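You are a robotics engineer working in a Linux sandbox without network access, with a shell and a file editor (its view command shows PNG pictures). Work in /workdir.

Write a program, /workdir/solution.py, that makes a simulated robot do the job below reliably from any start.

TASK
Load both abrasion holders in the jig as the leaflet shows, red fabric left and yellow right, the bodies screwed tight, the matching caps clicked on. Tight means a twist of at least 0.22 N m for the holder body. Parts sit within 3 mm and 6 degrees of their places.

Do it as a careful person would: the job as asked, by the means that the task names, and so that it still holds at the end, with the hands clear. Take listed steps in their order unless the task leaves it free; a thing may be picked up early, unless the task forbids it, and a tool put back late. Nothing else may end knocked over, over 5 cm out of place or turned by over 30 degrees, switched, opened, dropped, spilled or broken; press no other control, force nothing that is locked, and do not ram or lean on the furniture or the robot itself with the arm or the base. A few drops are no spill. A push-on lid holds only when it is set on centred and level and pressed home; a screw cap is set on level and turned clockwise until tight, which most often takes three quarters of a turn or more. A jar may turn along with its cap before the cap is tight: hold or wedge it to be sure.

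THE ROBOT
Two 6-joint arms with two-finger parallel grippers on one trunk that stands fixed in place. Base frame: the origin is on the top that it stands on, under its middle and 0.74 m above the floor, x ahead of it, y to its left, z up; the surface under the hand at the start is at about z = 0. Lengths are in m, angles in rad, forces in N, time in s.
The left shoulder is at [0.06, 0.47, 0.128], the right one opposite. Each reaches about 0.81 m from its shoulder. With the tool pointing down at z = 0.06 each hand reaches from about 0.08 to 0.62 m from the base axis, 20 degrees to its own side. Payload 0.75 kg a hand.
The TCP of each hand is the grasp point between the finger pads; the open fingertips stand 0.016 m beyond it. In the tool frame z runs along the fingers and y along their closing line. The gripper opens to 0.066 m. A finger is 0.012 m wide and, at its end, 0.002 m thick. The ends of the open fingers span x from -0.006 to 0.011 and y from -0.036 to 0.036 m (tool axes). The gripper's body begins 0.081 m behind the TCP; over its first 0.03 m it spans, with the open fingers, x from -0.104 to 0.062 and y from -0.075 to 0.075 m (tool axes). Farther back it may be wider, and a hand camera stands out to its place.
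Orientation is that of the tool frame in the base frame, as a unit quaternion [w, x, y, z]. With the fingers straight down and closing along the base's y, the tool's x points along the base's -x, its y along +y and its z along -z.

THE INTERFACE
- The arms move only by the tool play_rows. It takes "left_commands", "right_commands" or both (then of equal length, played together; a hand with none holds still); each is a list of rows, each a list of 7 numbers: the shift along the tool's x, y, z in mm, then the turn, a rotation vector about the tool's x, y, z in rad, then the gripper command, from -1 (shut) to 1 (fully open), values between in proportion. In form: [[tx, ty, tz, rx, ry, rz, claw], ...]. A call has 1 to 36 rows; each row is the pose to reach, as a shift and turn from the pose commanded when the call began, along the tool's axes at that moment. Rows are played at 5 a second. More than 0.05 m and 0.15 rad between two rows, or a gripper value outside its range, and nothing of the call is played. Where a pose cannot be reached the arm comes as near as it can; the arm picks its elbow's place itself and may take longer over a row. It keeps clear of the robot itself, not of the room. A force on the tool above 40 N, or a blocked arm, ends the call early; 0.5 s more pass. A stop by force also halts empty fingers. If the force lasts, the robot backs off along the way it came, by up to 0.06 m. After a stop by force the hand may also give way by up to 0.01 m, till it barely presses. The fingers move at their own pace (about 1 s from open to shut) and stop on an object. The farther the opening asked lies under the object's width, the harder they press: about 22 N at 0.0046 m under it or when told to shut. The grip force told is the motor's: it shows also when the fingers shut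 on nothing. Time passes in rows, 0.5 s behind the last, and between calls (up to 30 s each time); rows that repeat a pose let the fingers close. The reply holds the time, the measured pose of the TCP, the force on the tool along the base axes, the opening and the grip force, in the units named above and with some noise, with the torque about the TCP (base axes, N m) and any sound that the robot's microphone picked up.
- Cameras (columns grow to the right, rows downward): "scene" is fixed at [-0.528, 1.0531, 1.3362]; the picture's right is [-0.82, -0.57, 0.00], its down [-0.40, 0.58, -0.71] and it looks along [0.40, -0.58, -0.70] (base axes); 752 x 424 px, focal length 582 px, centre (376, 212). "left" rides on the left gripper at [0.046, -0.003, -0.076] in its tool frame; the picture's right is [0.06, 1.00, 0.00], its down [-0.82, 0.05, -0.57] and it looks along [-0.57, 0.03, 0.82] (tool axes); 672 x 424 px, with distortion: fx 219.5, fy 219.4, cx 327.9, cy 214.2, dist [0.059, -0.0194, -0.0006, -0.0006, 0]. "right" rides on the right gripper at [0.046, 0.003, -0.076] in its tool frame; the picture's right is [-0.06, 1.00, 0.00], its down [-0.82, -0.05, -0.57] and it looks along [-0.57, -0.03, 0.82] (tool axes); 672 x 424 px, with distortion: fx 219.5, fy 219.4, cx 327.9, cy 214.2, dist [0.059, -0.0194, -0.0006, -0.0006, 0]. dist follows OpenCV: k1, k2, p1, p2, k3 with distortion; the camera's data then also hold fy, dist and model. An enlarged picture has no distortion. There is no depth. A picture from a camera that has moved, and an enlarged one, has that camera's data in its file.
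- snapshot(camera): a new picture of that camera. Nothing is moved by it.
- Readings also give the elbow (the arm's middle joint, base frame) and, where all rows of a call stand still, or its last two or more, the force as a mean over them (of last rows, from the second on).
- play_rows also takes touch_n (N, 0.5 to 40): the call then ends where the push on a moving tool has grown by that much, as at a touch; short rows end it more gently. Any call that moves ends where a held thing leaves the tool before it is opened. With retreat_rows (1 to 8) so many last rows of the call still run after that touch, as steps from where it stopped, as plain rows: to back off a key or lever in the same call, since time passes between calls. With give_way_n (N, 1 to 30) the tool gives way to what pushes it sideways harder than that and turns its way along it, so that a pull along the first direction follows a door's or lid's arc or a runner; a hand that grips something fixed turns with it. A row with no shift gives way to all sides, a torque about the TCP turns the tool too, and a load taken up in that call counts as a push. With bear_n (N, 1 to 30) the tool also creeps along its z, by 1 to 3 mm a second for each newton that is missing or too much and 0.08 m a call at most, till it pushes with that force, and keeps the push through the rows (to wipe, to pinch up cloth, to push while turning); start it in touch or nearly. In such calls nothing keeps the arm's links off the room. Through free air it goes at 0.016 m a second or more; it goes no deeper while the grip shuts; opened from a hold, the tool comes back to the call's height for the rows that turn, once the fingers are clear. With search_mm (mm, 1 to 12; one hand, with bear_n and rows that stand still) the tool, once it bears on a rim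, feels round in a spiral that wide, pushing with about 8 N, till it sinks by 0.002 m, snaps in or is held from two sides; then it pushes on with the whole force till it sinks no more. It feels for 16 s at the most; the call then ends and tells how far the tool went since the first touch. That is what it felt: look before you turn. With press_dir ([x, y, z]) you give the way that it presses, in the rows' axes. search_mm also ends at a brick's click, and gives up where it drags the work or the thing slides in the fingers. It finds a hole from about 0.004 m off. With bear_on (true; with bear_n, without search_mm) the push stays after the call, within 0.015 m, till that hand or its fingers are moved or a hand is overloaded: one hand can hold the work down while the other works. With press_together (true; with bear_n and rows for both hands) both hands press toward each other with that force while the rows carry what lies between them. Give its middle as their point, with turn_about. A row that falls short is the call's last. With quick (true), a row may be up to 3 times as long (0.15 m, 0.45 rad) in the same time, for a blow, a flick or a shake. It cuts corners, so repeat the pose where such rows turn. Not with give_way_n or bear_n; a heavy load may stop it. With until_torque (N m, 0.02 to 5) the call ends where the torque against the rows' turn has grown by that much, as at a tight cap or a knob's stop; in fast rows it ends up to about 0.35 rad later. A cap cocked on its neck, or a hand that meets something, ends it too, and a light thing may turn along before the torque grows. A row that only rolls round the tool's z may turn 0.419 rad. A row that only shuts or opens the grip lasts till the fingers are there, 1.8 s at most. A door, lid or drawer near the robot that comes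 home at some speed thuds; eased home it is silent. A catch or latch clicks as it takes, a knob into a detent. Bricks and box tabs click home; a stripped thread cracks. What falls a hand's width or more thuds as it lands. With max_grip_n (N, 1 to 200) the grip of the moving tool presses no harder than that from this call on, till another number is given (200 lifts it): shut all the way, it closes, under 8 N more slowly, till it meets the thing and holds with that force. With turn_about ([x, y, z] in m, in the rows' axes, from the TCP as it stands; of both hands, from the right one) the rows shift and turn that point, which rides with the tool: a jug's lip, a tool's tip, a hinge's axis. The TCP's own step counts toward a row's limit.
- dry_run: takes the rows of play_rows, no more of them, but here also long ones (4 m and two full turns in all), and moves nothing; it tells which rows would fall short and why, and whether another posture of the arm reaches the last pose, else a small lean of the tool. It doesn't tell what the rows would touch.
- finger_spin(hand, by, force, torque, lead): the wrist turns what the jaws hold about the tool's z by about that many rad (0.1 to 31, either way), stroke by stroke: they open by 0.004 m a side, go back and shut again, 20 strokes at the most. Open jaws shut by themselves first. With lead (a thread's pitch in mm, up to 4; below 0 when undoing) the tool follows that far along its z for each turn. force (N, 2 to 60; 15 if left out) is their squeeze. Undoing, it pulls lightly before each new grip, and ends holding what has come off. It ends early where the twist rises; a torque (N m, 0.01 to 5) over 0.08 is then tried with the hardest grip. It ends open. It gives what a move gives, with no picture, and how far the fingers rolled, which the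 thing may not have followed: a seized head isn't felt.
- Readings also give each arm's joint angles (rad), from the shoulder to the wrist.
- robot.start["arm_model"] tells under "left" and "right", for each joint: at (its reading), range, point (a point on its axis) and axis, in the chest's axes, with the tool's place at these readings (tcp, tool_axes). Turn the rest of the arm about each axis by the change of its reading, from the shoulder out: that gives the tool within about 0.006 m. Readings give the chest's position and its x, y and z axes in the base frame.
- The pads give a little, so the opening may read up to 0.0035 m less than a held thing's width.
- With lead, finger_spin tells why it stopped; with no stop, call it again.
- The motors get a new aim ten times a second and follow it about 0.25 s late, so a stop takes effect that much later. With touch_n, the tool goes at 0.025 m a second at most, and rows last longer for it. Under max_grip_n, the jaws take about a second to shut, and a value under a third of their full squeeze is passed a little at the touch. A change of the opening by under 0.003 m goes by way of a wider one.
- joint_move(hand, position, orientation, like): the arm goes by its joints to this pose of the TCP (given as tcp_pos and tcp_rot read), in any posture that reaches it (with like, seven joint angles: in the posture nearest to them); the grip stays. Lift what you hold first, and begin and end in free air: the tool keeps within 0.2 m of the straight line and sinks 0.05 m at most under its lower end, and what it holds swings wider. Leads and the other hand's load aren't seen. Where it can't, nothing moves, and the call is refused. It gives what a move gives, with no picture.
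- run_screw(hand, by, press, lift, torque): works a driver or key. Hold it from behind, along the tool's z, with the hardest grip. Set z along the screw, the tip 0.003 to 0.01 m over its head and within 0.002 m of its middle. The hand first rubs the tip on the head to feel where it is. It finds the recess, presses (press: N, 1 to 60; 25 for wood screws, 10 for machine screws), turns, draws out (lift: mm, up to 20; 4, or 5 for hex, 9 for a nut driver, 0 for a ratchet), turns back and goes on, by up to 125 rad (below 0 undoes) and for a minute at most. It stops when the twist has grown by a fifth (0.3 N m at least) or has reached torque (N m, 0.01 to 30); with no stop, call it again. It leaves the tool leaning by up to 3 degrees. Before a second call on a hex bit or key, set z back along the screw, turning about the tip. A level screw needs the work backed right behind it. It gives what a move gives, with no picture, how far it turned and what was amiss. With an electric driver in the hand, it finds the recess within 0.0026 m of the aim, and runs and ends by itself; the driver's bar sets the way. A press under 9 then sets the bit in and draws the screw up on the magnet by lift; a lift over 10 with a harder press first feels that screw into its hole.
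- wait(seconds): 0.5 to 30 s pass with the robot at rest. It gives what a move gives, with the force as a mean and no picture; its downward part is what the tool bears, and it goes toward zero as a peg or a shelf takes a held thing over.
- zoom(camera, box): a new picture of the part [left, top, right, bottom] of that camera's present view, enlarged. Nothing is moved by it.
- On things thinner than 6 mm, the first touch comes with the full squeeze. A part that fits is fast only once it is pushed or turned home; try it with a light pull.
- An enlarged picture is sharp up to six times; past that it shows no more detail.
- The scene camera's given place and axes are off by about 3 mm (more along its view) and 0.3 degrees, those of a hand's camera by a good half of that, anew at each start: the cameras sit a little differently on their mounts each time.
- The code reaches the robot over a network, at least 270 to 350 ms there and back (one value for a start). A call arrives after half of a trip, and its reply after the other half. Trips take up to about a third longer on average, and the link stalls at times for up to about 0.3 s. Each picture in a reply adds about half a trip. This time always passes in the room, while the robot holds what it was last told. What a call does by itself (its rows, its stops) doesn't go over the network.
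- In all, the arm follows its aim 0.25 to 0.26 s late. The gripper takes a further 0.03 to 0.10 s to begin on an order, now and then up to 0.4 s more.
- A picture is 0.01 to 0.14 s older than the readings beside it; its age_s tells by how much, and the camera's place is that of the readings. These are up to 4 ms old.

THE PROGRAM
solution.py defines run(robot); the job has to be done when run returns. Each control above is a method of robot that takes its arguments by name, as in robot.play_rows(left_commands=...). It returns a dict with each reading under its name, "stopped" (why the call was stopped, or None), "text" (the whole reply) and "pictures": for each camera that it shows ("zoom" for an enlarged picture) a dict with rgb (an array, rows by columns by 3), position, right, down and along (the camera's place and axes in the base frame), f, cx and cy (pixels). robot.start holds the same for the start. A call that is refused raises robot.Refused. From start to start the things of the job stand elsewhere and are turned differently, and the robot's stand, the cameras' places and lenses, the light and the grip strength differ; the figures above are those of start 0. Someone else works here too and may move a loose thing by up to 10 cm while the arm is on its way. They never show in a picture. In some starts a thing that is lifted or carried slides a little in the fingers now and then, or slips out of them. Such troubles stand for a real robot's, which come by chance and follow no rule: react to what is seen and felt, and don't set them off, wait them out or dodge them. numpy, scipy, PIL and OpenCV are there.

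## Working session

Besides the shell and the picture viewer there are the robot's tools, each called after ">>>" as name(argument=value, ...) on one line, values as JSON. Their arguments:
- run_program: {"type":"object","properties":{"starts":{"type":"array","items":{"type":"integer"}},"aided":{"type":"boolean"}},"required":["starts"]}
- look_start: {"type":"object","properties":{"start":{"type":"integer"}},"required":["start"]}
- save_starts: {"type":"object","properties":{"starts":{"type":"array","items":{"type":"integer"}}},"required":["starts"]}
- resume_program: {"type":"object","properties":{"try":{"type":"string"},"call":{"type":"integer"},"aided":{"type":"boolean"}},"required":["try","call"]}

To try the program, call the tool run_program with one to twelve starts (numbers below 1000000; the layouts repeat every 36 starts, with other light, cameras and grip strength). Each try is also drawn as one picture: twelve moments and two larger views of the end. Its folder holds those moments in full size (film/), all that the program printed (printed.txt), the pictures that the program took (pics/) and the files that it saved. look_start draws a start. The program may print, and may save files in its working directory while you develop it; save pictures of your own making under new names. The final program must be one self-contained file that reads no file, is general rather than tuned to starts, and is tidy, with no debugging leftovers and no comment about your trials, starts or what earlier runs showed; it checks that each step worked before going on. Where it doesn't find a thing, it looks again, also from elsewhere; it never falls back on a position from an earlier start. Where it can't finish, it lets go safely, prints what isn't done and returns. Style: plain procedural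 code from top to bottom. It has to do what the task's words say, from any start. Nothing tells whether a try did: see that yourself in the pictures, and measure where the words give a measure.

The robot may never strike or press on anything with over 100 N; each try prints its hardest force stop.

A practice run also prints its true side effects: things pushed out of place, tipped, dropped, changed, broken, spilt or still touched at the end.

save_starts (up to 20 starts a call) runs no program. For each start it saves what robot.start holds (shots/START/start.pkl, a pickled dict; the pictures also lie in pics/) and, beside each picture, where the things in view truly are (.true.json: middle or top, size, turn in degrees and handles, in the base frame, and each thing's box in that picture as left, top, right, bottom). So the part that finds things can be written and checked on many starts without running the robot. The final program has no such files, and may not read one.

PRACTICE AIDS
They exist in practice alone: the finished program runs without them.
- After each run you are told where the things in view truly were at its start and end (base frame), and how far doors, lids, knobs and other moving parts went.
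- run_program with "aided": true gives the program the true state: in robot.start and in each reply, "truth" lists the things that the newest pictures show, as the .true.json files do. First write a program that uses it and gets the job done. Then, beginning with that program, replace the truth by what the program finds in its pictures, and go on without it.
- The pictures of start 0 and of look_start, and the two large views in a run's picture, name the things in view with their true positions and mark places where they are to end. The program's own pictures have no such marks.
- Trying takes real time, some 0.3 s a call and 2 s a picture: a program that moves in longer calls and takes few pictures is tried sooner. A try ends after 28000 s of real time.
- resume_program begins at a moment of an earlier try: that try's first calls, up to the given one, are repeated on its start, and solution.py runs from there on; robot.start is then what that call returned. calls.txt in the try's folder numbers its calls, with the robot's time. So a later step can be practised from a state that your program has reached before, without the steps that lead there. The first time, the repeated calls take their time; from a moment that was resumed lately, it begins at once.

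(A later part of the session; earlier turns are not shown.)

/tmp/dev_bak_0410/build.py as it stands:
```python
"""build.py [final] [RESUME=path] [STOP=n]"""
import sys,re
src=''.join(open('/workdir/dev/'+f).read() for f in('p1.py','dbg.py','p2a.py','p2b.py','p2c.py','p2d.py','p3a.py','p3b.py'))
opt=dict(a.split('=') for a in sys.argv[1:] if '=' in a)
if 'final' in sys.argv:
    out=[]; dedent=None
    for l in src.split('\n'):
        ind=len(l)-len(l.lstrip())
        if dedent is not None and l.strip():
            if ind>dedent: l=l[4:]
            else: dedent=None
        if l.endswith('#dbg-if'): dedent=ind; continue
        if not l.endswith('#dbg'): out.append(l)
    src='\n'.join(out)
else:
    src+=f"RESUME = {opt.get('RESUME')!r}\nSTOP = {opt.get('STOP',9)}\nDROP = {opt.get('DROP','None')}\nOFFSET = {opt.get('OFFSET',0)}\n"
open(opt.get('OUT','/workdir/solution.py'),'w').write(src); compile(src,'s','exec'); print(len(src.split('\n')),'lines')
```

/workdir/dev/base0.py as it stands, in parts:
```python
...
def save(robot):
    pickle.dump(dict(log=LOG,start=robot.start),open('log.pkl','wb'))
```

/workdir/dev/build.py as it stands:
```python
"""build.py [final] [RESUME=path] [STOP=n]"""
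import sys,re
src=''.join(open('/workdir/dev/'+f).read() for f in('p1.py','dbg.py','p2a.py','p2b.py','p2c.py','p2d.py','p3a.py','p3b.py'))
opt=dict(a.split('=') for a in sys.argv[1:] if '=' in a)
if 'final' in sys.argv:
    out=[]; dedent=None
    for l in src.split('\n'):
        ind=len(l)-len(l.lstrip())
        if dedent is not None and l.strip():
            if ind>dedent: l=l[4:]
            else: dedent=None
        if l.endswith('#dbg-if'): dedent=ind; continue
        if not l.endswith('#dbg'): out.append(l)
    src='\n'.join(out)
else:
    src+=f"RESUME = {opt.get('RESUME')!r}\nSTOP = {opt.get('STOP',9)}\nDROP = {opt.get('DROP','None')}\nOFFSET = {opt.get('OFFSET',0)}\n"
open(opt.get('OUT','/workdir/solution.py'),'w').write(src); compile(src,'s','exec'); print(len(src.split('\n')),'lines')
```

>>> run_program(starts=[20,21,22,23,24,25,26,27])

```text
start 20: the program ran to its end; ended at 1395 s after 602 calls; force stops 0; side effects: none; picture: runs/035_start20/film.png
truly, at the start (base frame, m): ring nut middle [0.034, 0.158, 0.007], turned -145.0 degrees; red fabric disc middle [0.262, -0.035, 0.02], turned 90.0 degrees; foam disc middle [0.262, 0.224, 0.021], turned 87.0 degrees; steel insert middle [0.198, 0.517, 0.009], turned -172.0 degrees; spindle middle [0.262, 0.086, 0.051], turned 90.0 degrees; loading weight middle [0.211, 0.394, 0.012], turned 89.0 degrees; ring nut middle [0.118, -0.257, 0.007], turned 66.0 degrees; yellow fabric disc middle [0.262, 0.155, 0.02], turned 90.0 degrees; foam disc middle [0.262, -0.105, 0.021], turned 90.0 degrees; steel insert middle [0.171, -0.143, 0.009], turned 171.0 degrees; spindle middle [0.262, 0.034, 0.051], turned 90.0 degrees; loading weight middle [0.052, -0.14, 0.012], turned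 150.0 degrees; holder body middle [0.108, 0.345, 0.021], turned 155.0 degrees; red marker cap middle [0.327, 0.031, 0.008], turned -6.0 degrees; holder body middle [0.376, -0.204, 0.021], turned 46.0 degrees; yellow marker cap middle [0.274, 0.302, 0.008], turned -29.0 degrees
truly, at the end (base frame, m): ring nut middle [0.162, 0.11, 0.015], turned -92.0 degrees; loading weight middle [0.162, 0.11, 0.104], turned 64.0 degrees; ring nut middle [0.162, 0.01, 0.015], turned 88.0 degrees; spindle middle [0.162, 0.01, 0.084], turned -149.0 degrees; loading weight middle [0.163, 0.01, 0.104], turned 151.0 degrees; holder body middle [0.162, 0.11, 0.037], turned -174.0 degrees; red marker cap middle [0.162, 0.11, 0.128], turned 70.0 degrees; holder body middle [0.162, 0.01, 0.037], turned -120.0 degrees; yellow marker cap middle [0.162, 0.01, 0.128], turned 51.0 degrees; leaflet middle [0.479, 0.066, 0.133], turned -86.0 degrees
Trying again: the left hand does not hold the body

start 21: the program ran to its end; ended at 1158 s after 530 calls; force stops 0; side effects: none; picture: runs/035_start21/film.png
truly, at the start (base frame, m): ring nut middle [0.153, 0.216, 0.007], turned 83.0 degrees; red fabric disc middle [0.362, -0.135, 0.02], turned 90.0 degrees; foam disc middle [0.362, 0.125, 0.021], turned 90.0 degrees; steel insert middle [0.151, 0.31, 0.009], turned -118.0 degrees; spindle middle [0.362, -0.014, 0.051], turned 90.0 degrees; loading weight middle [0.308, 0.314, 0.012], turned 120.0 degrees; ring nut middle [0.176, -0.209, 0.007], turned 99.0 degrees; yellow fabric disc middle [0.362, 0.041, 0.018], turned 86.0 degrees; foam disc middle [0.362, -0.209, 0.021], turned 95.0 degrees; steel insert middle [0.374, -0.486, 0.009], turned -108.0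 degrees; spindle middle [0.362, -0.066, 0.051], turned 90.0 degrees; loading weight middle [0.556, -0.337, 0.012], turned 147.0 degrees; holder body middle [0.228, 0.175, 0.021], turned -85.0 degrees; red marker cap middle [0.185, -0.38, 0.008], turned -1.0 degrees; holder body middle [0.391, -0.323, 0.021], turned 126.0 degrees; yellow marker cap middle [0.135, -0.01, 0.008], turned -66.0 degrees
truly, at the end (base frame, m): ring nut middle [0.262, 0.01, 0.015], turned 88.0 degrees; spindle middle [0.262, 0.01, 0.084], turned -20.0 degrees; loading weight middle [0.262, 0.01, 0.104], turned 99.0 degrees; ring nut middle [0.262, -0.09, 0.015], turned 88.0 degrees; spindle middle [0.262, -0.09, 0.084], turned 89.0 degrees; loading weight middle [0.262, -0.09, 0.104], turned -174.0 degrees; holder body middle [0.262, 0.01, 0.037], turned -92.0 degrees; red marker cap middle [0.262, 0.01, 0.128], turned -92.0 degrees; holder body middle [0.262, -0.09, 0.037], turned 137.0 degrees; yellow marker cap middle [0.262, -0.09, 0.128], turned -97.0 degrees; sieve cover middle [0.202, 0.745, 0.014], turned -90.0 degrees

start 22: the program ran to its end; ended at 1356 s after 592 calls; force stops 0; side effects: none; picture: runs/035_start22/film.png
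truly, at the start (base frame, m): ring nut middle [0.303, -0.216, 0.007], turned -94.0 degrees; red fabric disc middle [0.361, -0.134, 0.02], turned 84.0 degrees; foam disc middle [0.362, 0.122, 0.021], turned 88.0 degrees; steel insert middle [0.354, 0.407, 0.009], turned -170.0 degrees; spindle middle [0.362, -0.014, 0.051], turned 90.0 degrees; loading weight middle [0.265, 0.372, 0.012], turned 179.0 degrees; ring nut middle [0.179, -0.27, 0.007], turned -70.0 degrees; yellow fabric disc middle [0.362, 0.041, 0.018], turned 98.0 degrees; foam disc middle [0.362, -0.205, 0.021], turned 90.0 degrees; steel insert middle [0.173, -0.053, 0.009], turned -35.0 degrees; spindle middle [0.362, -0.066, 0.051], turned 90.0 degrees; loading weight middle [0.388, -0.295, 0.012], turned 86.0 degrees; holder body middle [0.249, 0.248, 0.021], turned 23.0 degrees; red marker cap middle [0.436, -0.158, 0.008], turned 67.0 degrees; holder body middle [0.058, -0.289, 0.021], turned -149.0 degrees; yellow marker cap middle [0.117, 0.127, 0.008], turned 179.0 degrees
truly, at the end (base frame, m): ring nut middle [0.262, 0.01, 0.015], turned -152.0 degrees; spindle middle [0.262, 0.01, 0.084], turned -20.0 degrees; loading weight middle [0.262, 0.01, 0.104], turned 148.0 degrees; ring nut middle [0.262, -0.09, 0.015], turned -92.0 degrees; spindle middle [0.262, -0.09, 0.084], turned 87.0 degrees; loading weight middle [0.262, -0.09, 0.104], turned 106.0 degrees; holder body middle [0.262, 0.01, 0.037], turned 5.0 degrees; red marker cap middle [0.262, 0.01, 0.128], turned -73.0 degrees; holder body middle [0.262, -0.09, 0.037], turned 154.0 degrees; yellow marker cap middle [0.262, -0.09, 0.128], turned 128.0 degrees; sieve cover middle [0.202, 0.745, 0.014], turned -90.0 degrees

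start 23: the program ran to its end; ended at 1212 s after 557 calls; force stops 0; side effects: none; picture: runs/035_start23/film.png
truly, at the start (base frame, m): ring nut middle [0.202, 0.426, 0.007], turned 74.0 degrees; red fabric disc middle [0.364, -0.131, 0.02], turned 87.0 degrees; foam disc middle [0.362, 0.125, 0.021], turned 90.0 degrees; steel insert middle [0.385, 0.288, 0.009], turned 9.0 degrees; spindle middle [0.362, -0.014, 0.051], turned 90.0 degrees; loading weight middle [0.27, 0.183, 0.012], turned -138.0 degrees; ring nut middle [0.054, -0.324, 0.007], turned 177.0 degrees; yellow fabric disc middle [0.363, 0.044, 0.02], turned 93.0 degrees; foam disc middle [0.355, -0.192, 0.018], turned 82.0 degrees; steel insert middle [0.097, -0.234, 0.009], turned -175.0 degrees; spindle middle [0.362, -0.066, 0.051], turned 90.0 degrees; loading weight middle [0.225, -0.247, 0.012], turned 76.0 degrees; holder body middle [0.1, -0.012, 0.021], turned 7.0 degrees; red marker cap middle [0.322, -0.304, 0.008], turned -106.0 degrees; holder body middle [0.37, -0.475, 0.021], turned 112.0 degrees; yellow marker cap middle [0.18, 0.356, 0.008], turned -104.0 degrees
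truly, at the end (base frame, m): ring nut middle [0.262, 0.01, 0.015], turned 28.0 degrees; loading weight middle [0.262, 0.01, 0.104], turned -138.0 degrees; ring nut middle [0.262, -0.09, 0.015], turned 148.0 degrees; spindle middle [0.262, -0.09, 0.084], turned 89.0 degrees; loading weight middle [0.263, -0.09, 0.104], turned 76.0 degrees; holder body middle [0.262, 0.01, 0.037], turned -50.0 degrees; red marker cap middle [0.262, 0.01, 0.128], turned 174.0 degrees; holder body middle [0.262, -0.09, 0.037], turned 143.0 degrees; yellow marker cap middle [0.262, -0.09, 0.128], turned 106.0 degrees; sieve cover middle [0.202, 0.745, 0.014], turned -90.0 degrees; leaflet middle [0.549, -0.074, 0.133], turned -80.0 degrees

start 24: the program ran to its end; ended at 1483 s after 657 calls; force stops 0; side effects: none; picture: runs/035_start24/film.png
truly, at the start (base frame, m): ring nut middle [0.279, 0.149, 0.007], turned -95.0 degrees; red fabric disc middle [0.363, -0.149, 0.018], turned 96.0 degrees; foam disc middle [0.366, 0.117, 0.021], turned 89.0 degrees; steel insert middle [0.165, 0.17, 0.009], turned 33.0 degrees; spindle middle [0.362, -0.014, 0.051], turned 90.0 degrees; loading weight middle [0.126, -0.003, 0.012], turned 173.0 degrees; ring nut middle [0.273, -0.224, 0.007], turned -31.0 degrees; yellow fabric disc middle [0.362, 0.055, 0.02], turned 90.0 degrees; foam disc middle [0.364, -0.207, 0.021], turned 90.0 degrees; steel insert middle [0.457, -0.378, 0.009], turned 173.0 degrees; spindle middle [0.362, -0.066, 0.051], turned 90.0 degrees; loading weight middle [0.132, -0.24, 0.012], turned -12.0 degrees; holder body middle [0.347, 0.272, 0.021], turned 81.0 degrees; red marker cap middle [0.197, -0.385, 0.008], turned 160.0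 degrees; holder body middle [0.447, -0.279, 0.021], turned -167.0 degrees; yellow marker cap middle [0.285, 0.076, 0.008], turned -40.0 degrees
truly, at the end (base frame, m): ring nut middle [0.262, 0.01, 0.015], turned -152.0 degrees; spindle middle [0.262, 0.01, 0.084], turned -19.0 degrees; loading weight middle [0.262, 0.01, 0.104], turned -148.0 degrees; ring nut middle [0.262, -0.09, 0.015], turned -32.0 degrees; spindle middle [0.262, -0.09, 0.084], turned 89.0 degrees; loading weight middle [0.263, -0.09, 0.104], turned -27.0 degrees; holder body middle [0.262, 0.01, 0.037], turned 42.0 degrees; red marker cap middle [0.262, 0.01, 0.128], turned 80.0 degrees; holder body middle [0.262, -0.09, 0.037], turned -14.0 degrees; yellow marker cap middle [0.262, -0.09, 0.128], turned -124.0 degrees

start 25: the program ran to its end; ended at 1310 s after 586 calls; force stops 0; side effects: none; picture: runs/035_start25/film.png
truly, at the start (base frame, m): ring nut middle [0.181, -0.127, 0.007], turned 21.0 degrees; red fabric disc middle [0.362, -0.12, 0.017], turned 88.0 degrees; foam disc middle [0.362, 0.125, 0.021], turned 90.0 degrees; steel insert middle [0.239, 0.221, 0.009], turned -137.0 degrees; spindle middle [0.362, -0.014, 0.051], turned 90.0 degrees; loading weight middle [0.039, 0.192, 0.012], turned -85.0 degrees; ring nut middle [0.23, 0.123, 0.007], turned 117.0 degrees; yellow fabric disc middle [0.362, 0.055, 0.02], turned 90.0 degrees; foam disc middle [0.363, -0.2, 0.021], turned 91.0 degrees; steel insert middle [0.247, -0.304, 0.009], turned 33.0 degrees; spindle middle [0.362, -0.066, 0.051], turned 90.0 degrees; loading weight middle [0.451, -0.344, 0.012], turned -18.0 degrees; holder body middle [0.273, 0.384, 0.021], turned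 2.0 degrees; red marker cap middle [0.218, -0.231, 0.008], turned 63.0 degrees; holder body middle [0.323, -0.361, 0.021], turned 174.0 degrees; yellow marker cap middle [0.11, 0.193, 0.008], turned -99.0 degrees
truly, at the end (base frame, m): ring nut middle [0.262, -0.09, 0.015], turned 88.0 degrees; loading weight middle [0.263, 0.01, 0.104], turned -45.0 degrees; ring nut middle [0.262, 0.01, 0.015], turned 88.0 degrees; spindle middle [0.262, -0.09, 0.084], turned 60.0 degrees; loading weight middle [0.262, -0.09, 0.104], turned 11.0 degrees; holder body middle [0.262, 0.01, 0.037], turned -46.0 degrees; red marker cap middle [0.263, 0.01, 0.128], turned -57.0 degrees; holder body middle [0.262, -0.09, 0.037], turned -174.0 degrees; yellow marker cap middle [0.262, -0.09, 0.128], turned 142.0 degrees; sieve cover middle [0.202, 0.745, 0.014], turned -90.0 degrees

start 26: the program ran to its end; ended at 1374 s after 614 calls; force stops 0; side effects: none; picture: runs/035_start26/film.png
truly, at the start (base frame, m): ring nut middle [0.159, -0.07, 0.007], turned 6.0 degrees; red fabric disc middle [0.363, -0.051, 0.017], turned 85.0 degrees; foam disc middle [0.364, 0.209, 0.017], turned 89.0 degrees; steel insert middle [0.133, 0.107, 0.009], turned 163.0 degrees; spindle middle [0.362, 0.086, 0.051], turned 90.0 degrees; loading weight middle [0.274, 0.413, 0.012], turned 51.0 degrees; ring nut middle [0.189, -0.186, 0.007], turned 98.0 degrees; yellow fabric disc middle [0.358, 0.146, 0.02], turned 88.0 degrees; foam disc middle [0.362, -0.105, 0.021], turned 90.0 degrees; steel insert middle [0.334, -0.249, 0.009], turned -14.0 degrees; spindle middle [0.362, 0.034, 0.051], turned 90.0 degrees; loading weight middle [0.34, -0.366, 0.012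], turned -180.0 degrees; holder body middle [0.017, 0.292, 0.021], turned -2.0 degrees; red marker cap middle [0.266, -0.134, 0.008], turned 78.0 degrees; holder body middle [0.091, -0.2, 0.021], turned 131.0 degrees; yellow marker cap middle [0.325, 0.089, 0.008], turned -20.0 degrees
truly, at the end (base frame, m): ring nut middle [0.262, 0.11, 0.015], turned 28.0 degrees; loading weight middle [0.262, 0.11, 0.104], turned 11.0 degrees; ring nut middle [0.262, 0.01, 0.015], turned 88.0 degrees; spindle middle [0.262, 0.01, 0.084], turned -169.0 degrees; loading weight middle [0.262, 0.01, 0.104], turned -150.0 degrees; holder body middle [0.262, 0.11, 0.037], turned 67.0 degrees; red marker cap middle [0.262, 0.11, 0.128], turned 147.0 degrees; holder body middle [0.262, 0.01, 0.037], turned 83.0 degrees; yellow marker cap middle [0.262, 0.01, 0.128], turned 101.0 degrees
Trying again: the left hand does not hold the body

start 27: the program ran to its end; ended at 1357 s after 617 calls; force stops 0; side effects: none; picture: runs/035_start27/film.png
truly, at the start (base frame, m): ring nut middle [0.143, 0.173, 0.007], turned 86.0 degrees; red fabric disc middle [0.362, -0.135, 0.02], turned 90.0 degrees; foam disc middle [0.362, 0.125, 0.021], turned 90.0 degrees; steel insert middle [0.269, 0.317, 0.009], turned 85.0 degrees; spindle middle [0.362, -0.014, 0.051], turned 90.0 degrees; loading weight middle [0.051, 0.269, 0.012], turned -123.0 degrees; ring nut middle [0.423, -0.101, 0.007], turned -77.0 degrees; yellow fabric disc middle [0.362, 0.062, 0.02], turned 91.0 degrees; foam disc middle [0.362, -0.202, 0.021], turned 91.0 degrees; steel insert middle [0.405, -0.304, 0.009], turned -102.0 degrees; spindle middle [0.362, -0.066, 0.051], turned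 90.0 degrees; loading weight middle [0.294, -0.362, 0.012], turned -79.0 degrees; holder body middle [0.15, 0.045, 0.021], turned 3.0 degrees; red marker cap middle [0.164, -0.257, 0.008], turned 34.0 degrees; holder body middle [0.332, -0.477, 0.021], turned 70.0 degrees; yellow marker cap middle [0.168, 0.242, 0.008], turned -19.0 degrees
truly, at the end (base frame, m): ring nut middle [0.262, 0.01, 0.015], turned 148.0 degrees; loading weight middle [0.263, 0.01, 0.104], turned -72.0 degrees; ring nut middle [0.262, -0.09, 0.015], turned -92.0 degrees; spindle middle [0.262, -0.09, 0.084], turned 88.0 degrees; loading weight middle [0.263, -0.09, 0.104], turned -56.0 degrees; holder body middle [0.262, 0.01, 0.037], turned -144.0 degrees; red marker cap middle [0.262, 0.01, 0.128], turned -77.0 degrees; holder body middle [0.262, -0.09, 0.037], turned 102.0 degrees; yellow marker cap middle [0.262, -0.09, 0.128], turned -148.0 degrees; sieve cover middle [0.202, 0.745, 0.014], turned -90.0 degrees
Trying again: the weight is not where it was
```

View /workdir/runs/035_start20/film.png

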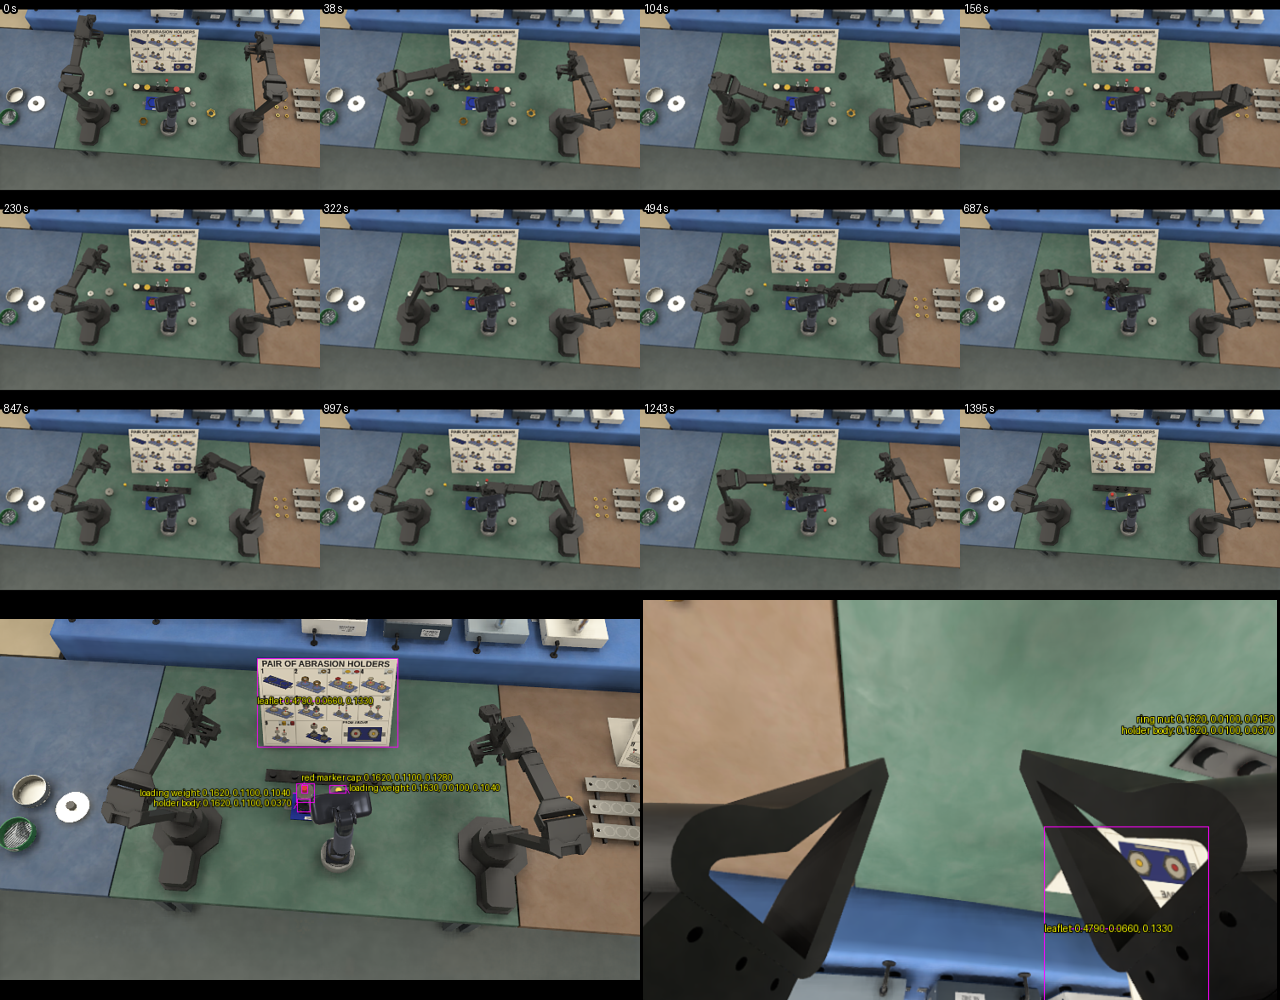

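View /workdir/runs/035_start26/film.png

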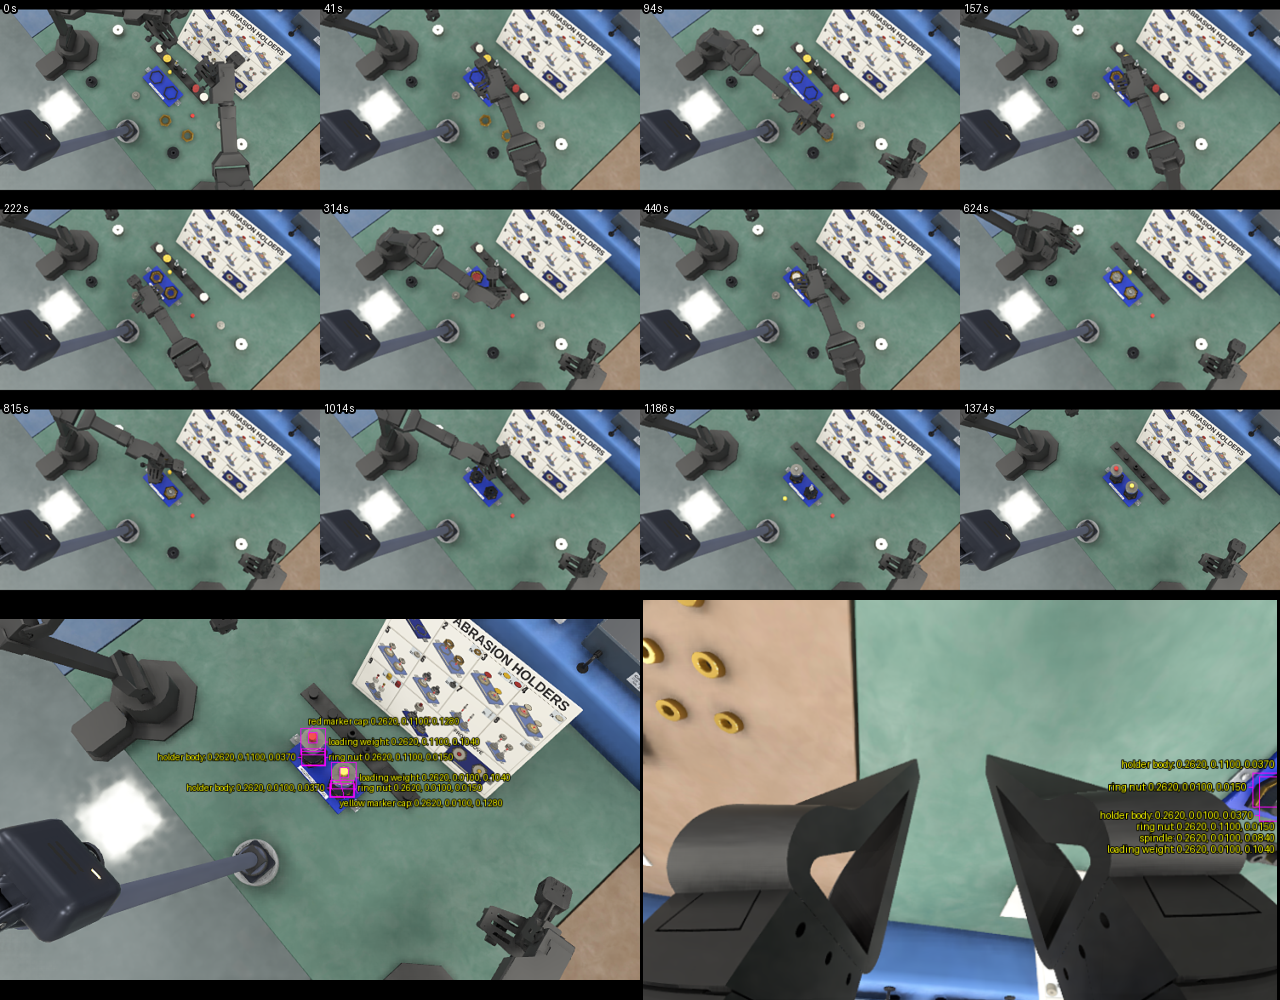

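```bash
cd /workdir; for s in 20 26; do ls runs/035_start$s; grep -v "s play_rows$\|s snapshot$\|s zoom$" runs/035_start$s/calls.txt | head -20; done
```

```text
calls.txt
film
film.png
pics
printed.txt
solution.py
1 0.9 s joint_move
3 4.1 s joint_move
359 810.8 s joint_move
432 1008.1 s joint_move
calls.txt
film
film.png
pics
printed.txt
solution.py
1 1.0 s joint_move
3 4.8 s joint_move
357 810.3 s joint_move
427 989.9 s joint_move
```

```bash
cd /workdir/runs; ls 035_start20/pics | wc -l; ls 035_start20/pics | sed -n '1,6p'; awk '$2>560 && $2<730' 035_start20/calls.txt | awk '{printf "%s:%s:%s ", $1,$2,substr($4,1,4)}'; echo; echo; awk '$2>570 && $2<730' 035_start26/calls.txt | awk '{printf "%s:%s:%s ", $1,$2,substr($4,1,4)}'; ls 035_start20/pics | grep png | tr '\n' ' ' | cut -c1-1500
```

```text
352
000_left.json
000_left.png
000_right.json
000_right.png
000_scene.json
000_scene.png
276:563.8:play 277:564.1:snap 278:567.0:play 279:569.9:play 280:571.3:play 281:573.0:play 282:575.5:play 283:576.8:play 284:578.6:play 285:580.7:play 286:585.2:play 287:585.5:snap 288:589.6:play 289:590.0:snap 290:594.1:play 291:594.5:snap 292:617.8:play 293:618.2:snap 294:618.7:zoom 295:622.8:play 296:623.1:snap 297:623.6:zoom 298:627.8:play 299:628.1:snap 300:628.8:zoom 301:648.0:play 302:648.3:snap 303:651.3:play 304:654.1:play 305:655.6:play 306:657.5:play 307:659.5:play 308:664.7:play 309:665.0:snap 310:665.6:zoom 311:667.4:play 312:667.7:zoom 313:674.0:play 314:674.4:snap 315:675.0:zoom 316:677.9:play 317:680.1:play 318:681.8:play 319:683.2:play 320:685.5:play 321:687.1:play 322:691.1:play 323:693.8:play 324:695.4:play 325:696.9:play 326:707.0:play 327:709.7:play 328:717.8:play 329:720.3:play 330:721.9:play 331:723.4:play 

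276:570.7:play 277:573.0:play 278:574.5:play 279:576.4:play 280:579.0:play 281:580.2:play 282:581.6:play 283:583.7:play 284:588.2:play 285:588.5:snap 286:592.6:play 287:593.0:snap 288:597.0:play 289:597.4:snap 290:623.8:play 291:624.1:snap 292:624.6:zoom 293:630.2:play 294:630.5:snap 295:631.1:zoom 296:644.7:play 297:645.0:snap 298:648.1:play 299:651.0:play 300:652.5:play 301:654.1:play 302:656.2:play 303:661.9:play 304:664.2:play 305:664.5:snap 306:665.0:zoom 307:666.9:play 308:667.2:zoom 309:673.6:play 310:675.8:play 311:676.1:snap 312:676.8:zoom 313:679.6:play 314:681.3:play 315:682.7:play 316:685.0:play 317:686.7:play 318:691.1:play 319:693.8:play 320:696.1:play 321:697.7:play 322:699.2:play 323:708.8:play 324:710.3:play 325:718.4:play 326:720.9:play 327:722.5:play 328:724.0:play 000_left.png 000_right.png 000_scene.png 007_left.png 011_right.png 015_left.png 018_left.png 020_left.png 023_left.png 025_left.png 028_left.png 032_right.png 034_right.png 037_right.png 039_right.png 042_right.png 044_right.png 047_right.png 049_right.png 052_right.png 056_left.png 058_left.png 061_left.png 063_left.png 066_left.png 075_left.png 076_zoom.png 078_zoom.png 083_left.png 084_zoom.png 089_left.png 093_right.png 103_right.png 104_zoom.png 106_zoom.png 110_right.png 111_zoom.png 115_right.png 118_right.png 126_right.png 127_zoom.png 129_zoom.png 132_right.png 133_zoom.png 135_right.png 136_zoom.png 143_left.png 150_left.png 152_left.png 162_left.png 163_zoom.png 165_zoom.png 168_left.png 169_zoom.png 173_left.png 174_zoom.png 179_left.png 180_zoom.png 187_left.png 194_left.png 196_left.png 204_left.png 205_zoom.png 207_zoom.png 209_left.png 210_zoom.png 224_left.png 227_right.png 235_right.png 236_zoom.png 238_zoom.png 240_right.png 241_zoom.png 254_right.png 258_left.png 265_left.png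 266_zoom.png 268_zoom.png 271_left.png 272_zoom.png 276_left.png 279_right.png 287_right.png 288_zoom.png 290_zoom.png 293_right.png 294_zoom.png 298_right.png 302_left.png 309_left.png 310_zoom.png 312_zoom.png 319_left.png 330_left.png 332_left.png 334_left.png 337_left.png 338_zoom.png 340_left.png 341_zoom.png 343_left.png 344_zoom.png 346_left.png 354_left.png 355_zoom.png 357_zoom.png 359_left.png 360_zoom.png 414_left.png 418_right.png 426_right.png 427_zoom.png 429_zoom.png 4
```

```bash
cd /workdir/runs; ls 035_start26/pics | grep png | awk -F_ '$1>300 && $1<365' | tr '\n' ' '; python - <<'E'
from PIL import Image
import glob
def row(run,lo,hi):
    fs=[f for f in sorted(glob.glob(f'/workdir/runs/{run}/pics/*_left.png')) if lo<=int(f.split('/')[-1][:3])<=hi]
    print(run,[f.split('/')[-1] for f in fs]); return fs
a=['/workdir/runs/035_start20/pics/%d_left.png'%i for i in (319,332,346)]
b=row('035_start26',312,348)
b=[b[0],b[2],b[-1]]
m=Image.new('RGB',(3*504,2*318))
for r,fs in enumerate((a,b)):
    for c,f in enumerate(fs): m.paste(Image.open(f).resize((504,318)),(c*504,r*318))
m.save('/tmp/m.png')
E
```

```text
301_right.png 302_zoom.png 304_zoom.png 308_right.png 309_zoom.png 313_right.png 316_left.png 328_left.png 330_left.png 332_left.png 335_left.png 336_zoom.png 338_left.png 339_zoom.png 341_left.png 350_left.png 351_zoom.png 353_zoom.png 356_left.png 357_zoom.png 035_start26 ['316_left.png', '328_left.png', '330_left.png', '332_left.png', '335_left.png', '338_left.png', '341_left.png']
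```

View /tmp/m.png

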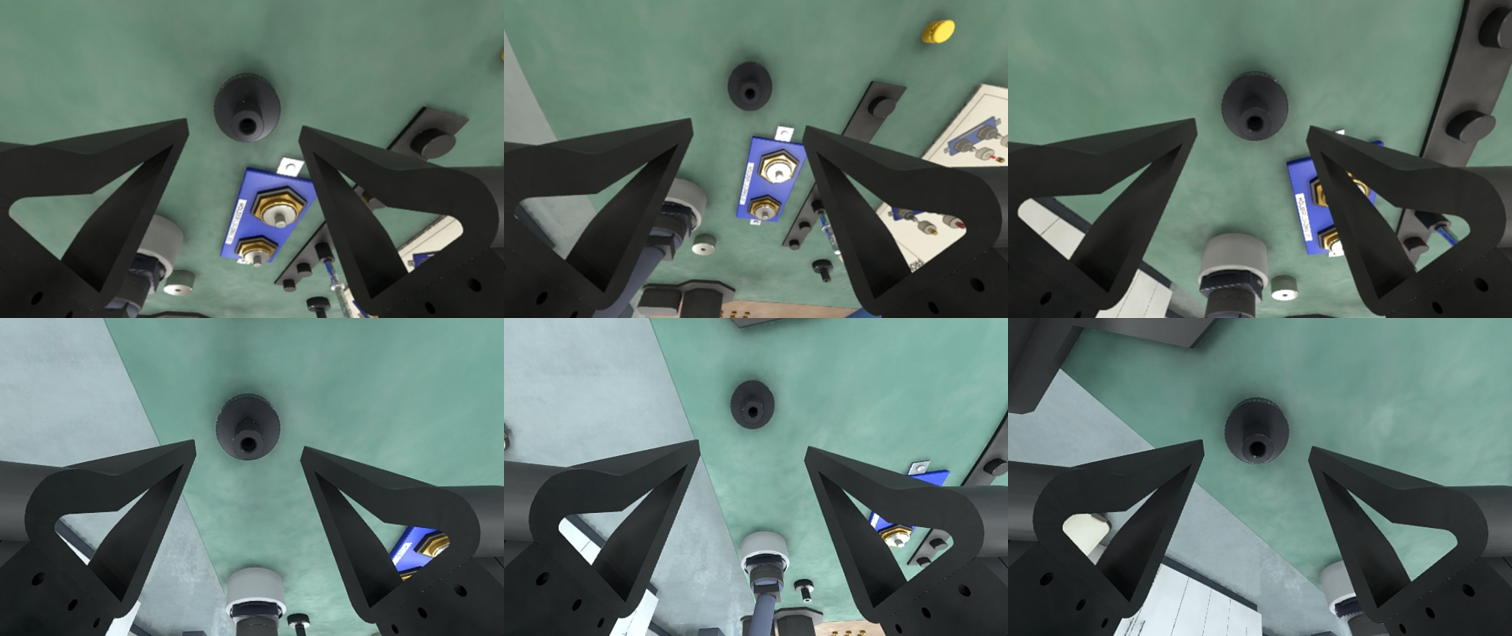

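```bash
cd /workdir/dev; python build.py STOP=4
```

```text
2529 lines
```

>>> run_program(starts=[20,26,56,62], aided=true)

```text
start 20: the program ran to its end; ended at 1023 s after 450 calls; force stops 0; side effects: none; picture: runs/036_start20/film.png
truly, at the start (base frame, m): ring nut middle [0.034, 0.158, 0.007], turned -145.0 degrees; red fabric disc middle [0.262, -0.035, 0.02], turned 90.0 degrees; foam disc middle [0.262, 0.224, 0.021], turned 87.0 degrees; steel insert middle [0.198, 0.517, 0.009], turned -172.0 degrees; spindle middle [0.262, 0.086, 0.051], turned 90.0 degrees; loading weight middle [0.211, 0.394, 0.012], turned 89.0 degrees; ring nut middle [0.118, -0.257, 0.007], turned 66.0 degrees; yellow fabric disc middle [0.262, 0.155, 0.02], turned 90.0 degrees; foam disc middle [0.262, -0.105, 0.021], turned 90.0 degrees; steel insert middle [0.171, -0.143, 0.009], turned 171.0 degrees; spindle middle [0.262, 0.034, 0.051], turned 90.0 degrees; loading weight middle [0.052, -0.14, 0.012], turned 150.0 degrees; holder body middle [0.108, 0.345, 0.021], turned 155.0 degrees; red marker cap middle [0.327, 0.031, 0.008], turned -6.0 degrees; holder body middle [0.376, -0.204, 0.021], turned 46.0 degrees; yellow marker cap middle [0.274, 0.302, 0.008], turned -29.0 degrees
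truly, at the end (base frame, m): ring nut middle [0.162, 0.11, 0.015], turned -152.0 degrees; spindle middle [0.262, 0.086, 0.051], turned 90.0 degrees; loading weight middle [0.211, 0.394, 0.012], turned 89.0 degrees; ring nut middle [0.162, 0.01, 0.015], turned 88.0 degrees; steel insert middle [0.162, 0.009, 0.025], turned 149.0 degrees; spindle middle [0.262, 0.034, 0.051], turned 90.0 degrees; loading weight middle [0.052, -0.14, 0.012], turned 150.0 degrees; holder body middle [0.162, 0.11, 0.037], turned 159.0 degrees; red marker cap middle [0.327, 0.031, 0.008], turned -6.0 degrees; holder body middle [0.162, 0.01, 0.037], turned -121.0 degrees; yellow marker cap middle [0.274, 0.302, 0.008], turned -29.0 degrees; leaflet middle [0.479, 0.066, 0.133], turned -86.0 degrees
Trying again: the left arm was stopped (stopped in row 7 (left hand): the held thing left the tool; the commanded pose is now the measured one)
Not done in the red holder: spindle, weight, red cap
Not done in the yellow holder: spindle, weight, yellow cap
t 1022.5 cpu 56 MB 385 [5, 5] ['the left arm was stopped (stopped in row 7 (lef']

start 26: the program ran to its end; ended at 1116 s after 471 calls; force stops 0; side effects: none; picture: runs/036_start26/film.png
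truly, at the start (base frame, m): ring nut middle [0.159, -0.07, 0.007], turned 6.0 degrees; red fabric disc middle [0.363, -0.051, 0.017], turned 85.0 degrees; foam disc middle [0.364, 0.209, 0.017], turned 89.0 degrees; steel insert middle [0.133, 0.107, 0.009], turned 163.0 degrees; spindle middle [0.362, 0.086, 0.051], turned 90.0 degrees; loading weight middle [0.274, 0.413, 0.012], turned 51.0 degrees; ring nut middle [0.189, -0.186, 0.007], turned 98.0 degrees; yellow fabric disc middle [0.358, 0.146, 0.02], turned 88.0 degrees; foam disc middle [0.362, -0.105, 0.021], turned 90.0 degrees; steel insert middle [0.334, -0.249, 0.009], turned -14.0 degrees; spindle middle [0.362, 0.034, 0.051], turned 90.0 degrees; loading weight middle [0.34, -0.366, 0.012], turned -180.0 degrees; holder body middle [0.017, 0.292, 0.021], turned -2.0 degrees; red marker cap middle [0.266, -0.134, 0.008], turned 78.0 degrees; holder body middle [0.091, -0.2, 0.021], turned 131.0 degrees; yellow marker cap middle [0.325, 0.089, 0.008], turned -20.0 degrees
truly, at the end (base frame, m): ring nut middle [0.262, 0.11, 0.015], turned 28.0 degrees; spindle middle [0.362, 0.086, 0.051], turned 90.0 degrees; loading weight middle [0.274, 0.413, 0.012], turned 51.0 degrees; ring nut middle [0.262, 0.01, 0.015], turned 88.0 degrees; steel insert middle [0.262, 0.01, 0.025], turned -7.0 degrees; spindle middle [0.362, 0.034, 0.051], turned 90.0 degrees; loading weight middle [0.34, -0.366, 0.012], turned -180.0 degrees; holder body middle [0.262, 0.11, 0.037], turned 31.0 degrees; red marker cap middle [0.266, -0.134, 0.008], turned 78.0 degrees; holder body middle [0.262, 0.01, 0.037], turned 82.0 degrees; yellow marker cap middle [0.325, 0.089, 0.008], turned -20.0 degrees
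Trying again: the left arm was stopped (stopped in row 9 (left hand): the held thing left the tool; the commanded pose is now the measured one)
Not done in the red holder: spindle, weight, red cap
Not done in the yellow holder: spindle, weight, yellow cap
t 1115.7 cpu 107 MB 512 [5, 5] ['the left arm was stopped (stopped in row 9 (lef']

start 56: the program ran to its end; ended at 908 s after 388 calls; force stops 0; side effects: none; picture: runs/036_start56/film.png
truly, at the start (base frame, m): ring nut middle [0.034, 0.158, 0.007], turned -145.0 degrees; red fabric disc middle [0.262, -0.035, 0.02], turned 90.0 degrees; foam disc middle [0.262, 0.224, 0.021], turned 87.0 degrees; steel insert middle [0.198, 0.517, 0.009], turned -172.0 degrees; spindle middle [0.262, 0.086, 0.051], turned 90.0 degrees; loading weight middle [0.211, 0.394, 0.012], turned 89.0 degrees; ring nut middle [0.118, -0.257, 0.007], turned 66.0 degrees; yellow fabric disc middle [0.262, 0.155, 0.02], turned 90.0 degrees; foam disc middle [0.262, -0.105, 0.021], turned 90.0 degrees; steel insert middle [0.171, -0.143, 0.009], turned 171.0 degrees; spindle middle [0.262, 0.034, 0.051], turned 90.0 degrees; loading weight middle [0.052, -0.14, 0.012], turned 150.0 degrees; holder body middle [0.108, 0.345, 0.021], turned 155.0 degrees; red marker cap middle [0.327, 0.031, 0.008], turned -6.0 degrees; holder body middle [0.376, -0.204, 0.021], turned 46.0 degrees; yellow marker cap middle [0.274, 0.302, 0.008], turned -29.0 degrees
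truly, at the end (base frame, m): ring nut middle [0.162, 0.11, 0.015], turned -92.0 degrees; spindle middle [0.262, 0.086, 0.051], turned 90.0 degrees; loading weight middle [0.211, 0.394, 0.012], turned 89.0 degrees; ring nut middle [0.162, 0.01, 0.015], turned 88.0 degrees; steel insert middle [0.162, 0.009, 0.025], turned 149.0 degrees; spindle middle [0.262, 0.034, 0.051], turned 90.0 degrees; loading weight middle [0.052, -0.14, 0.012], turned 150.0 degrees; holder body middle [0.162, 0.11, 0.037], turned 177.0 degrees; red marker cap middle [0.327, 0.031, 0.008], turned -6.0 degrees; holder body middle [0.162, 0.01, 0.037], turned -122.0 degrees; yellow marker cap middle [0.274, 0.302, 0.008], turned -29.0 degrees; leaflet middle [0.479, 0.066, 0.133], turned -86.0 degrees
Not done in the red holder: spindle, weight, red cap
Not done in the yellow holder: spindle, weight, yellow cap
t 907.9 cpu 46 MB 450 [5, 5] []

start 62: the program ran to its end; ended at 1041 s after 470 calls; force stops 0; side effects: none; picture: runs/036_start62/film.png
truly, at the start (base frame, m): ring nut middle [0.159, -0.07, 0.007], turned 6.0 degrees; red fabric disc middle [0.363, -0.051, 0.017], turned 85.0 degrees; foam disc middle [0.364, 0.209, 0.017], turned 89.0 degrees; steel insert middle [0.133, 0.107, 0.009], turned 163.0 degrees; spindle middle [0.362, 0.086, 0.051], turned 90.0 degrees; loading weight middle [0.274, 0.413, 0.012], turned 51.0 degrees; ring nut middle [0.189, -0.186, 0.007], turned 98.0 degrees; yellow fabric disc middle [0.358, 0.146, 0.02], turned 88.0 degrees; foam disc middle [0.362, -0.105, 0.021], turned 90.0 degrees; steel insert middle [0.334, -0.249, 0.009], turned -14.0 degrees; spindle middle [0.362, 0.034, 0.051], turned 90.0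 degrees; loading weight middle [0.34, -0.366, 0.012], turned -180.0 degrees; holder body middle [0.017, 0.292, 0.021], turned -2.0 degrees; red marker cap middle [0.266, -0.134, 0.008], turned 78.0 degrees; holder body middle [0.091, -0.2, 0.021], turned 131.0 degrees; yellow marker cap middle [0.325, 0.089, 0.008], turned -20.0 degrees
truly, at the end (base frame, m): ring nut middle [0.262, 0.11, 0.015], turned -32.0 degrees; spindle middle [0.362, 0.086, 0.051], turned 90.0 degrees; loading weight middle [0.274, 0.413, 0.012], turned 51.0 degrees; ring nut middle [0.262, 0.01, 0.015], turned 148.0 degrees; steel insert middle [0.263, 0.01, 0.025], turned -8.0 degrees; spindle middle [0.362, 0.034, 0.051], turned 90.0 degrees; loading weight middle [0.34, -0.366, 0.012], turned -180.0 degrees; holder body middle [0.262, 0.11, 0.037], turned 35.0 degrees; red marker cap middle [0.266, -0.134, 0.008], turned 78.0 degrees; holder body middle [0.262, 0.01, 0.037], turned 83.0 degrees; yellow marker cap middle [0.325, 0.089, 0.008], turned -20.0 degrees
Not done in the red holder: spindle, weight, red cap
Not done in the yellow holder: spindle, weight, yellow cap
t 1041.3 cpu 43 MB 381 [5, 5] []
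```

```bash
cd /workdir/dev; cp final_035.py ../solution.py; for s in 20 26 56 62; do echo == $s; grep -a "body\|trouble\|stroke " ../runs/036_start$s/notes.txt | grep -av "^survey\|truth\|inspect" | cut -c1-170 | head -24; done
```

```text
== 20
!! trouble the left arm was stopped (stopped in row 7 (left hand): the held thing left the tool; the commanded pose is now the measured one)
== checkpoint 294 body t 606.0
pick left body [103.39 338.37   1.22] yaw -1.22 -0.35 room 5.7 t 606.0
   seen 295 body 0.71 [-0.04  1.56 -1.54] [-0. -0.  1.]
   gripped body 49.5 33.1 [ 0.38 -0.1   0.79]
set down left body [ 92.5 212.5   0. ] yaw -1.4 room 20.72 t 629.4
   held 305 body 0.82 0.82 [ 0.87 -0.63 -0.08] -0.35
pick left body [ 92.62 213.74   0.  ] yaw -1.4 -0.0 room 30.03 t 647.8
   seen 311 body 0.82 [-1.12 -1.03  1.37] [ 0. -0.  1.]
   gripped body 50.9 33.5 [ 0.58  0.17 -0.12]
set in left body 1 yaw -0.87 0.0 t 663.1
   held 321 body 0.79 0.79 [ 0.9  -0.65  0.83] 0.0
   held 326 body 0.79 0.79 [ 0.9  -0.66  0.83] 0.0
   stroke 4.79 0.07 [] [ 1.05  0.36 -2.66]
   stroke 9.58 0.05 [] [ 1.26 -0.23 -1.06]
   stroke 14.38 0.05 [] [ 2.35 -0.14 -1.86]
   stroke 19.15 0.48 [-0.12  0.03  0.06  0.06  0.22  0.28  0.34  0.38  0.4   0.48] [ 0.96  0.47 -1.46]
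== checkpoint 377 body t 824.2
pick right body [ 370.59 -206.52    1.78] yaw 3.49 -0.0 room 9.14 t 824.2
   seen 378 body 0.77 [ 0.95 -0.7  -0.67] [0. 0. 1.]
   gripped body 51.0 32.6 [-0.84 -0.19 -1.14]
set in right body -1 yaw 0.87 0.0 t 850.9
   held 388 body 0.82 0.79 [-1.03  0.09  0.22] 0.01
   held 394 body 0.83 0.85 [-1.01  0.07  0.19] 0.01
== 26
!! trouble the left arm was stopped (stopped in row 9 (left hand): the held thing left the tool; the commanded pose is now the measured one)
== checkpoint 318 body t 727.3
pick left body [ 14.9  297.47   1.94] yaw -1.75 -0.0 room 34.94 t 727.3
   seen 319 body 0.8 [-1.14  0.21  1.64] [0. 0. 1.]
   gripped body 49.8 31.7 [0.78 0.11 1.26]
set in left body 1 yaw -0.87 0.0 t 750.9
   held 329 body 0.81 0.81 [-0.94  0.34  1.01] -0.0
   held 332 body 0.8 0.79 [-0.95  0.34  1.02] -0.0
   held 337 body 0.81 0.8 [-0.94  0.35  1.01] -0.0
   stroke 4.79 0.06 [] [ 0.23 -0.49 -0.88]
   stroke 9.58 0.05 [] [-0.38 -0.8  -1.78]
   stroke 14.37 0.05 [] [ 0.13 -0.47 -1.8 ]
   stroke 19.2 0.52 [-0.03  0.02  0.    0.16  0.22  0.28  0.37  0.28  0.3   0.36  0.43  0.43  0.52] [-0.36 -0.34 -1.92]
== checkpoint 394 body t 921.1
pick right body [  89.16 -196.21   -1.16] yaw 1.4 -0.0 room 31.84 t 921.1
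   seen 395 body 0.67 [ 1.36 -0.37  0.05] [0. 0. 1.]
   gripped body 50.9 32.0 [ 0.42 -0.85  0.54]
set in right body -1 yaw 0.87 -0.0 t 945.4
   held 406 body 0.77 0.76 [-0.54 -0.24  0.03] 0.01
   held 410 body 0.75 0.68 [-0.56 -0.19  0.09] 0.01
   held 414 body 0.74 0.67 [-0.56 -0.19  0.09] 0.01
   stroke 4.79 0.1 [] [ 0.68 -0.3  -0.81]
   stroke 9.58 0.02 [] [ 0.17  0.2  -0.9 ]
   stroke 14.37 0.06 [] [ 0.51 -0.48 -1.59]
== 56
== checkpoint 242 body t 509.2
pick left body [106.29 338.14   1.26] yaw -1.22 -0.35 room 6.36 t 509.2
   seen 242 body 0.74 [ 0.21  1.64 -1.25] [-0. -0.  1.]
   gripped body 49.4 32.8 [ 0.03 -0.11  0.22]
set down left body [ 80. 200.   0.] yaw -1.22 room 18.73 t 532.7
   held 252 body 0.82 0.81 [0.51 0.01 0.02] -0.35
pick left body [ 80.19 200.26   0.  ] yaw -1.57 -0.0 room 25.84 t 550.6
   seen 258 body 0.8 [1.43 0.03 0.82] [ 0. -0.  1.]
   gripped body 51.2 32.5 [ 0.71  0.18 -0.78]
set in left body 1 yaw -0.87 0.0 t 566.6
   held 268 body 0.81 0.81 [1.06 0.07 0.73] 0.0
   held 272 body 0.81 0.81 [1.06 0.07 0.72] 0.0
   stroke 4.8 0.05 [] [ 0.11 -0.2  -1.62]
   stroke 9.6 0.05 [] [ 0.   -0.13 -2.22]
   stroke 14.4 0.02 [] [ 0.1  -0.02 -2.12]
   stroke 19.18 0.45 [-0.01  0.03  0.06  0.3   0.45] [ 0.38 -0.09 -1.05]
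== checkpoint 319 body t 717.5
pick right body [ 373.68 -206.92    0.6 ] yaw 3.49 -0.0 room 7.96 t 717.5
   seen 319 body 0.73 [ 1.32 -0.17 -0.12] [-0.  0.  1.]
   gripped body 51.1 33.6 [ 0.07 -0.1  -0.78]
set in right body -1 yaw 0.87 -0.0 t 744.3
   held 329 body 0.81 0.8 [-0.81 -0.09  0.38] 0.0
   held 333 body 0.81 0.82 [-0.8  -0.09  0.38] 0.0
   stroke 4.8 0.01 [] [-1.18  0.89 -2.09]
== 62
== checkpoint 326 body t 660.1
pick left body [ 11.97 294.28   1.24] yaw -1.75 -0.0 room 34.24 t 660.1
   seen 326 body 0.74 [-1.38 -0.51  2.2 ] [0. 0. 1.]
   gripped body 50.6 29.3 [-0.14  0.63 -0.04]
set in left body 1 yaw -0.87 0.0 t 683.5
   held 336 body 0.82 0.81 [ 0.09 -0.95  1.23] -0.0
   held 339 body 0.82 0.83 [ 0.07 -0.95  1.26] -0.0
   stroke 4.8 0.01 [] [ 0.27 -0.11 -0.86]
   stroke 9.6 0.02 [] [ 0.36  0.19 -1.23]
   stroke 14.39 0.08 [] [-0.04  0.2  -1.55]
   stroke 19.17 0.47 [-0.09  0.06  0.09  0.26  0.38  0.32  0.43  0.47] [-0.83  0.73 -1.67]
== checkpoint 397 body t 854.9
pick right body [  85.59 -198.1    -1.07] yaw 1.4 -0.0 room 31.93 t 854.9
   seen 396 body 0.69 [ 1.75 -0.06  0.07] [-0.  0.  1.]
   gripped body 50.9 30.1 [ 1.47 -1.82 -0.25]
set in right body -1 yaw 0.87 -0.0 t 879.1
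   held 407 body 0.79 0.79 [ 0.66  0.33 -0.16] 0.01
   held 412 body 0.8 0.81 [ 0.64  0.33 -0.16] 0.01
   stroke 4.79 0.03 [] [ 0.56 -0.29 -1.21]
   stroke 9.58 0.05 [] [ 0.74 -0.4  -0.54]
   stroke 14.38 0.03 [] [ 0.18  0.32 -1.06]
   stroke 19.2 0.45 [-0.07  0.02  0.12  0.23  0.26  0.26  0.31  0.35  0.39  0.43  0.45] [ 0.13 -0.81 -1.15]
```

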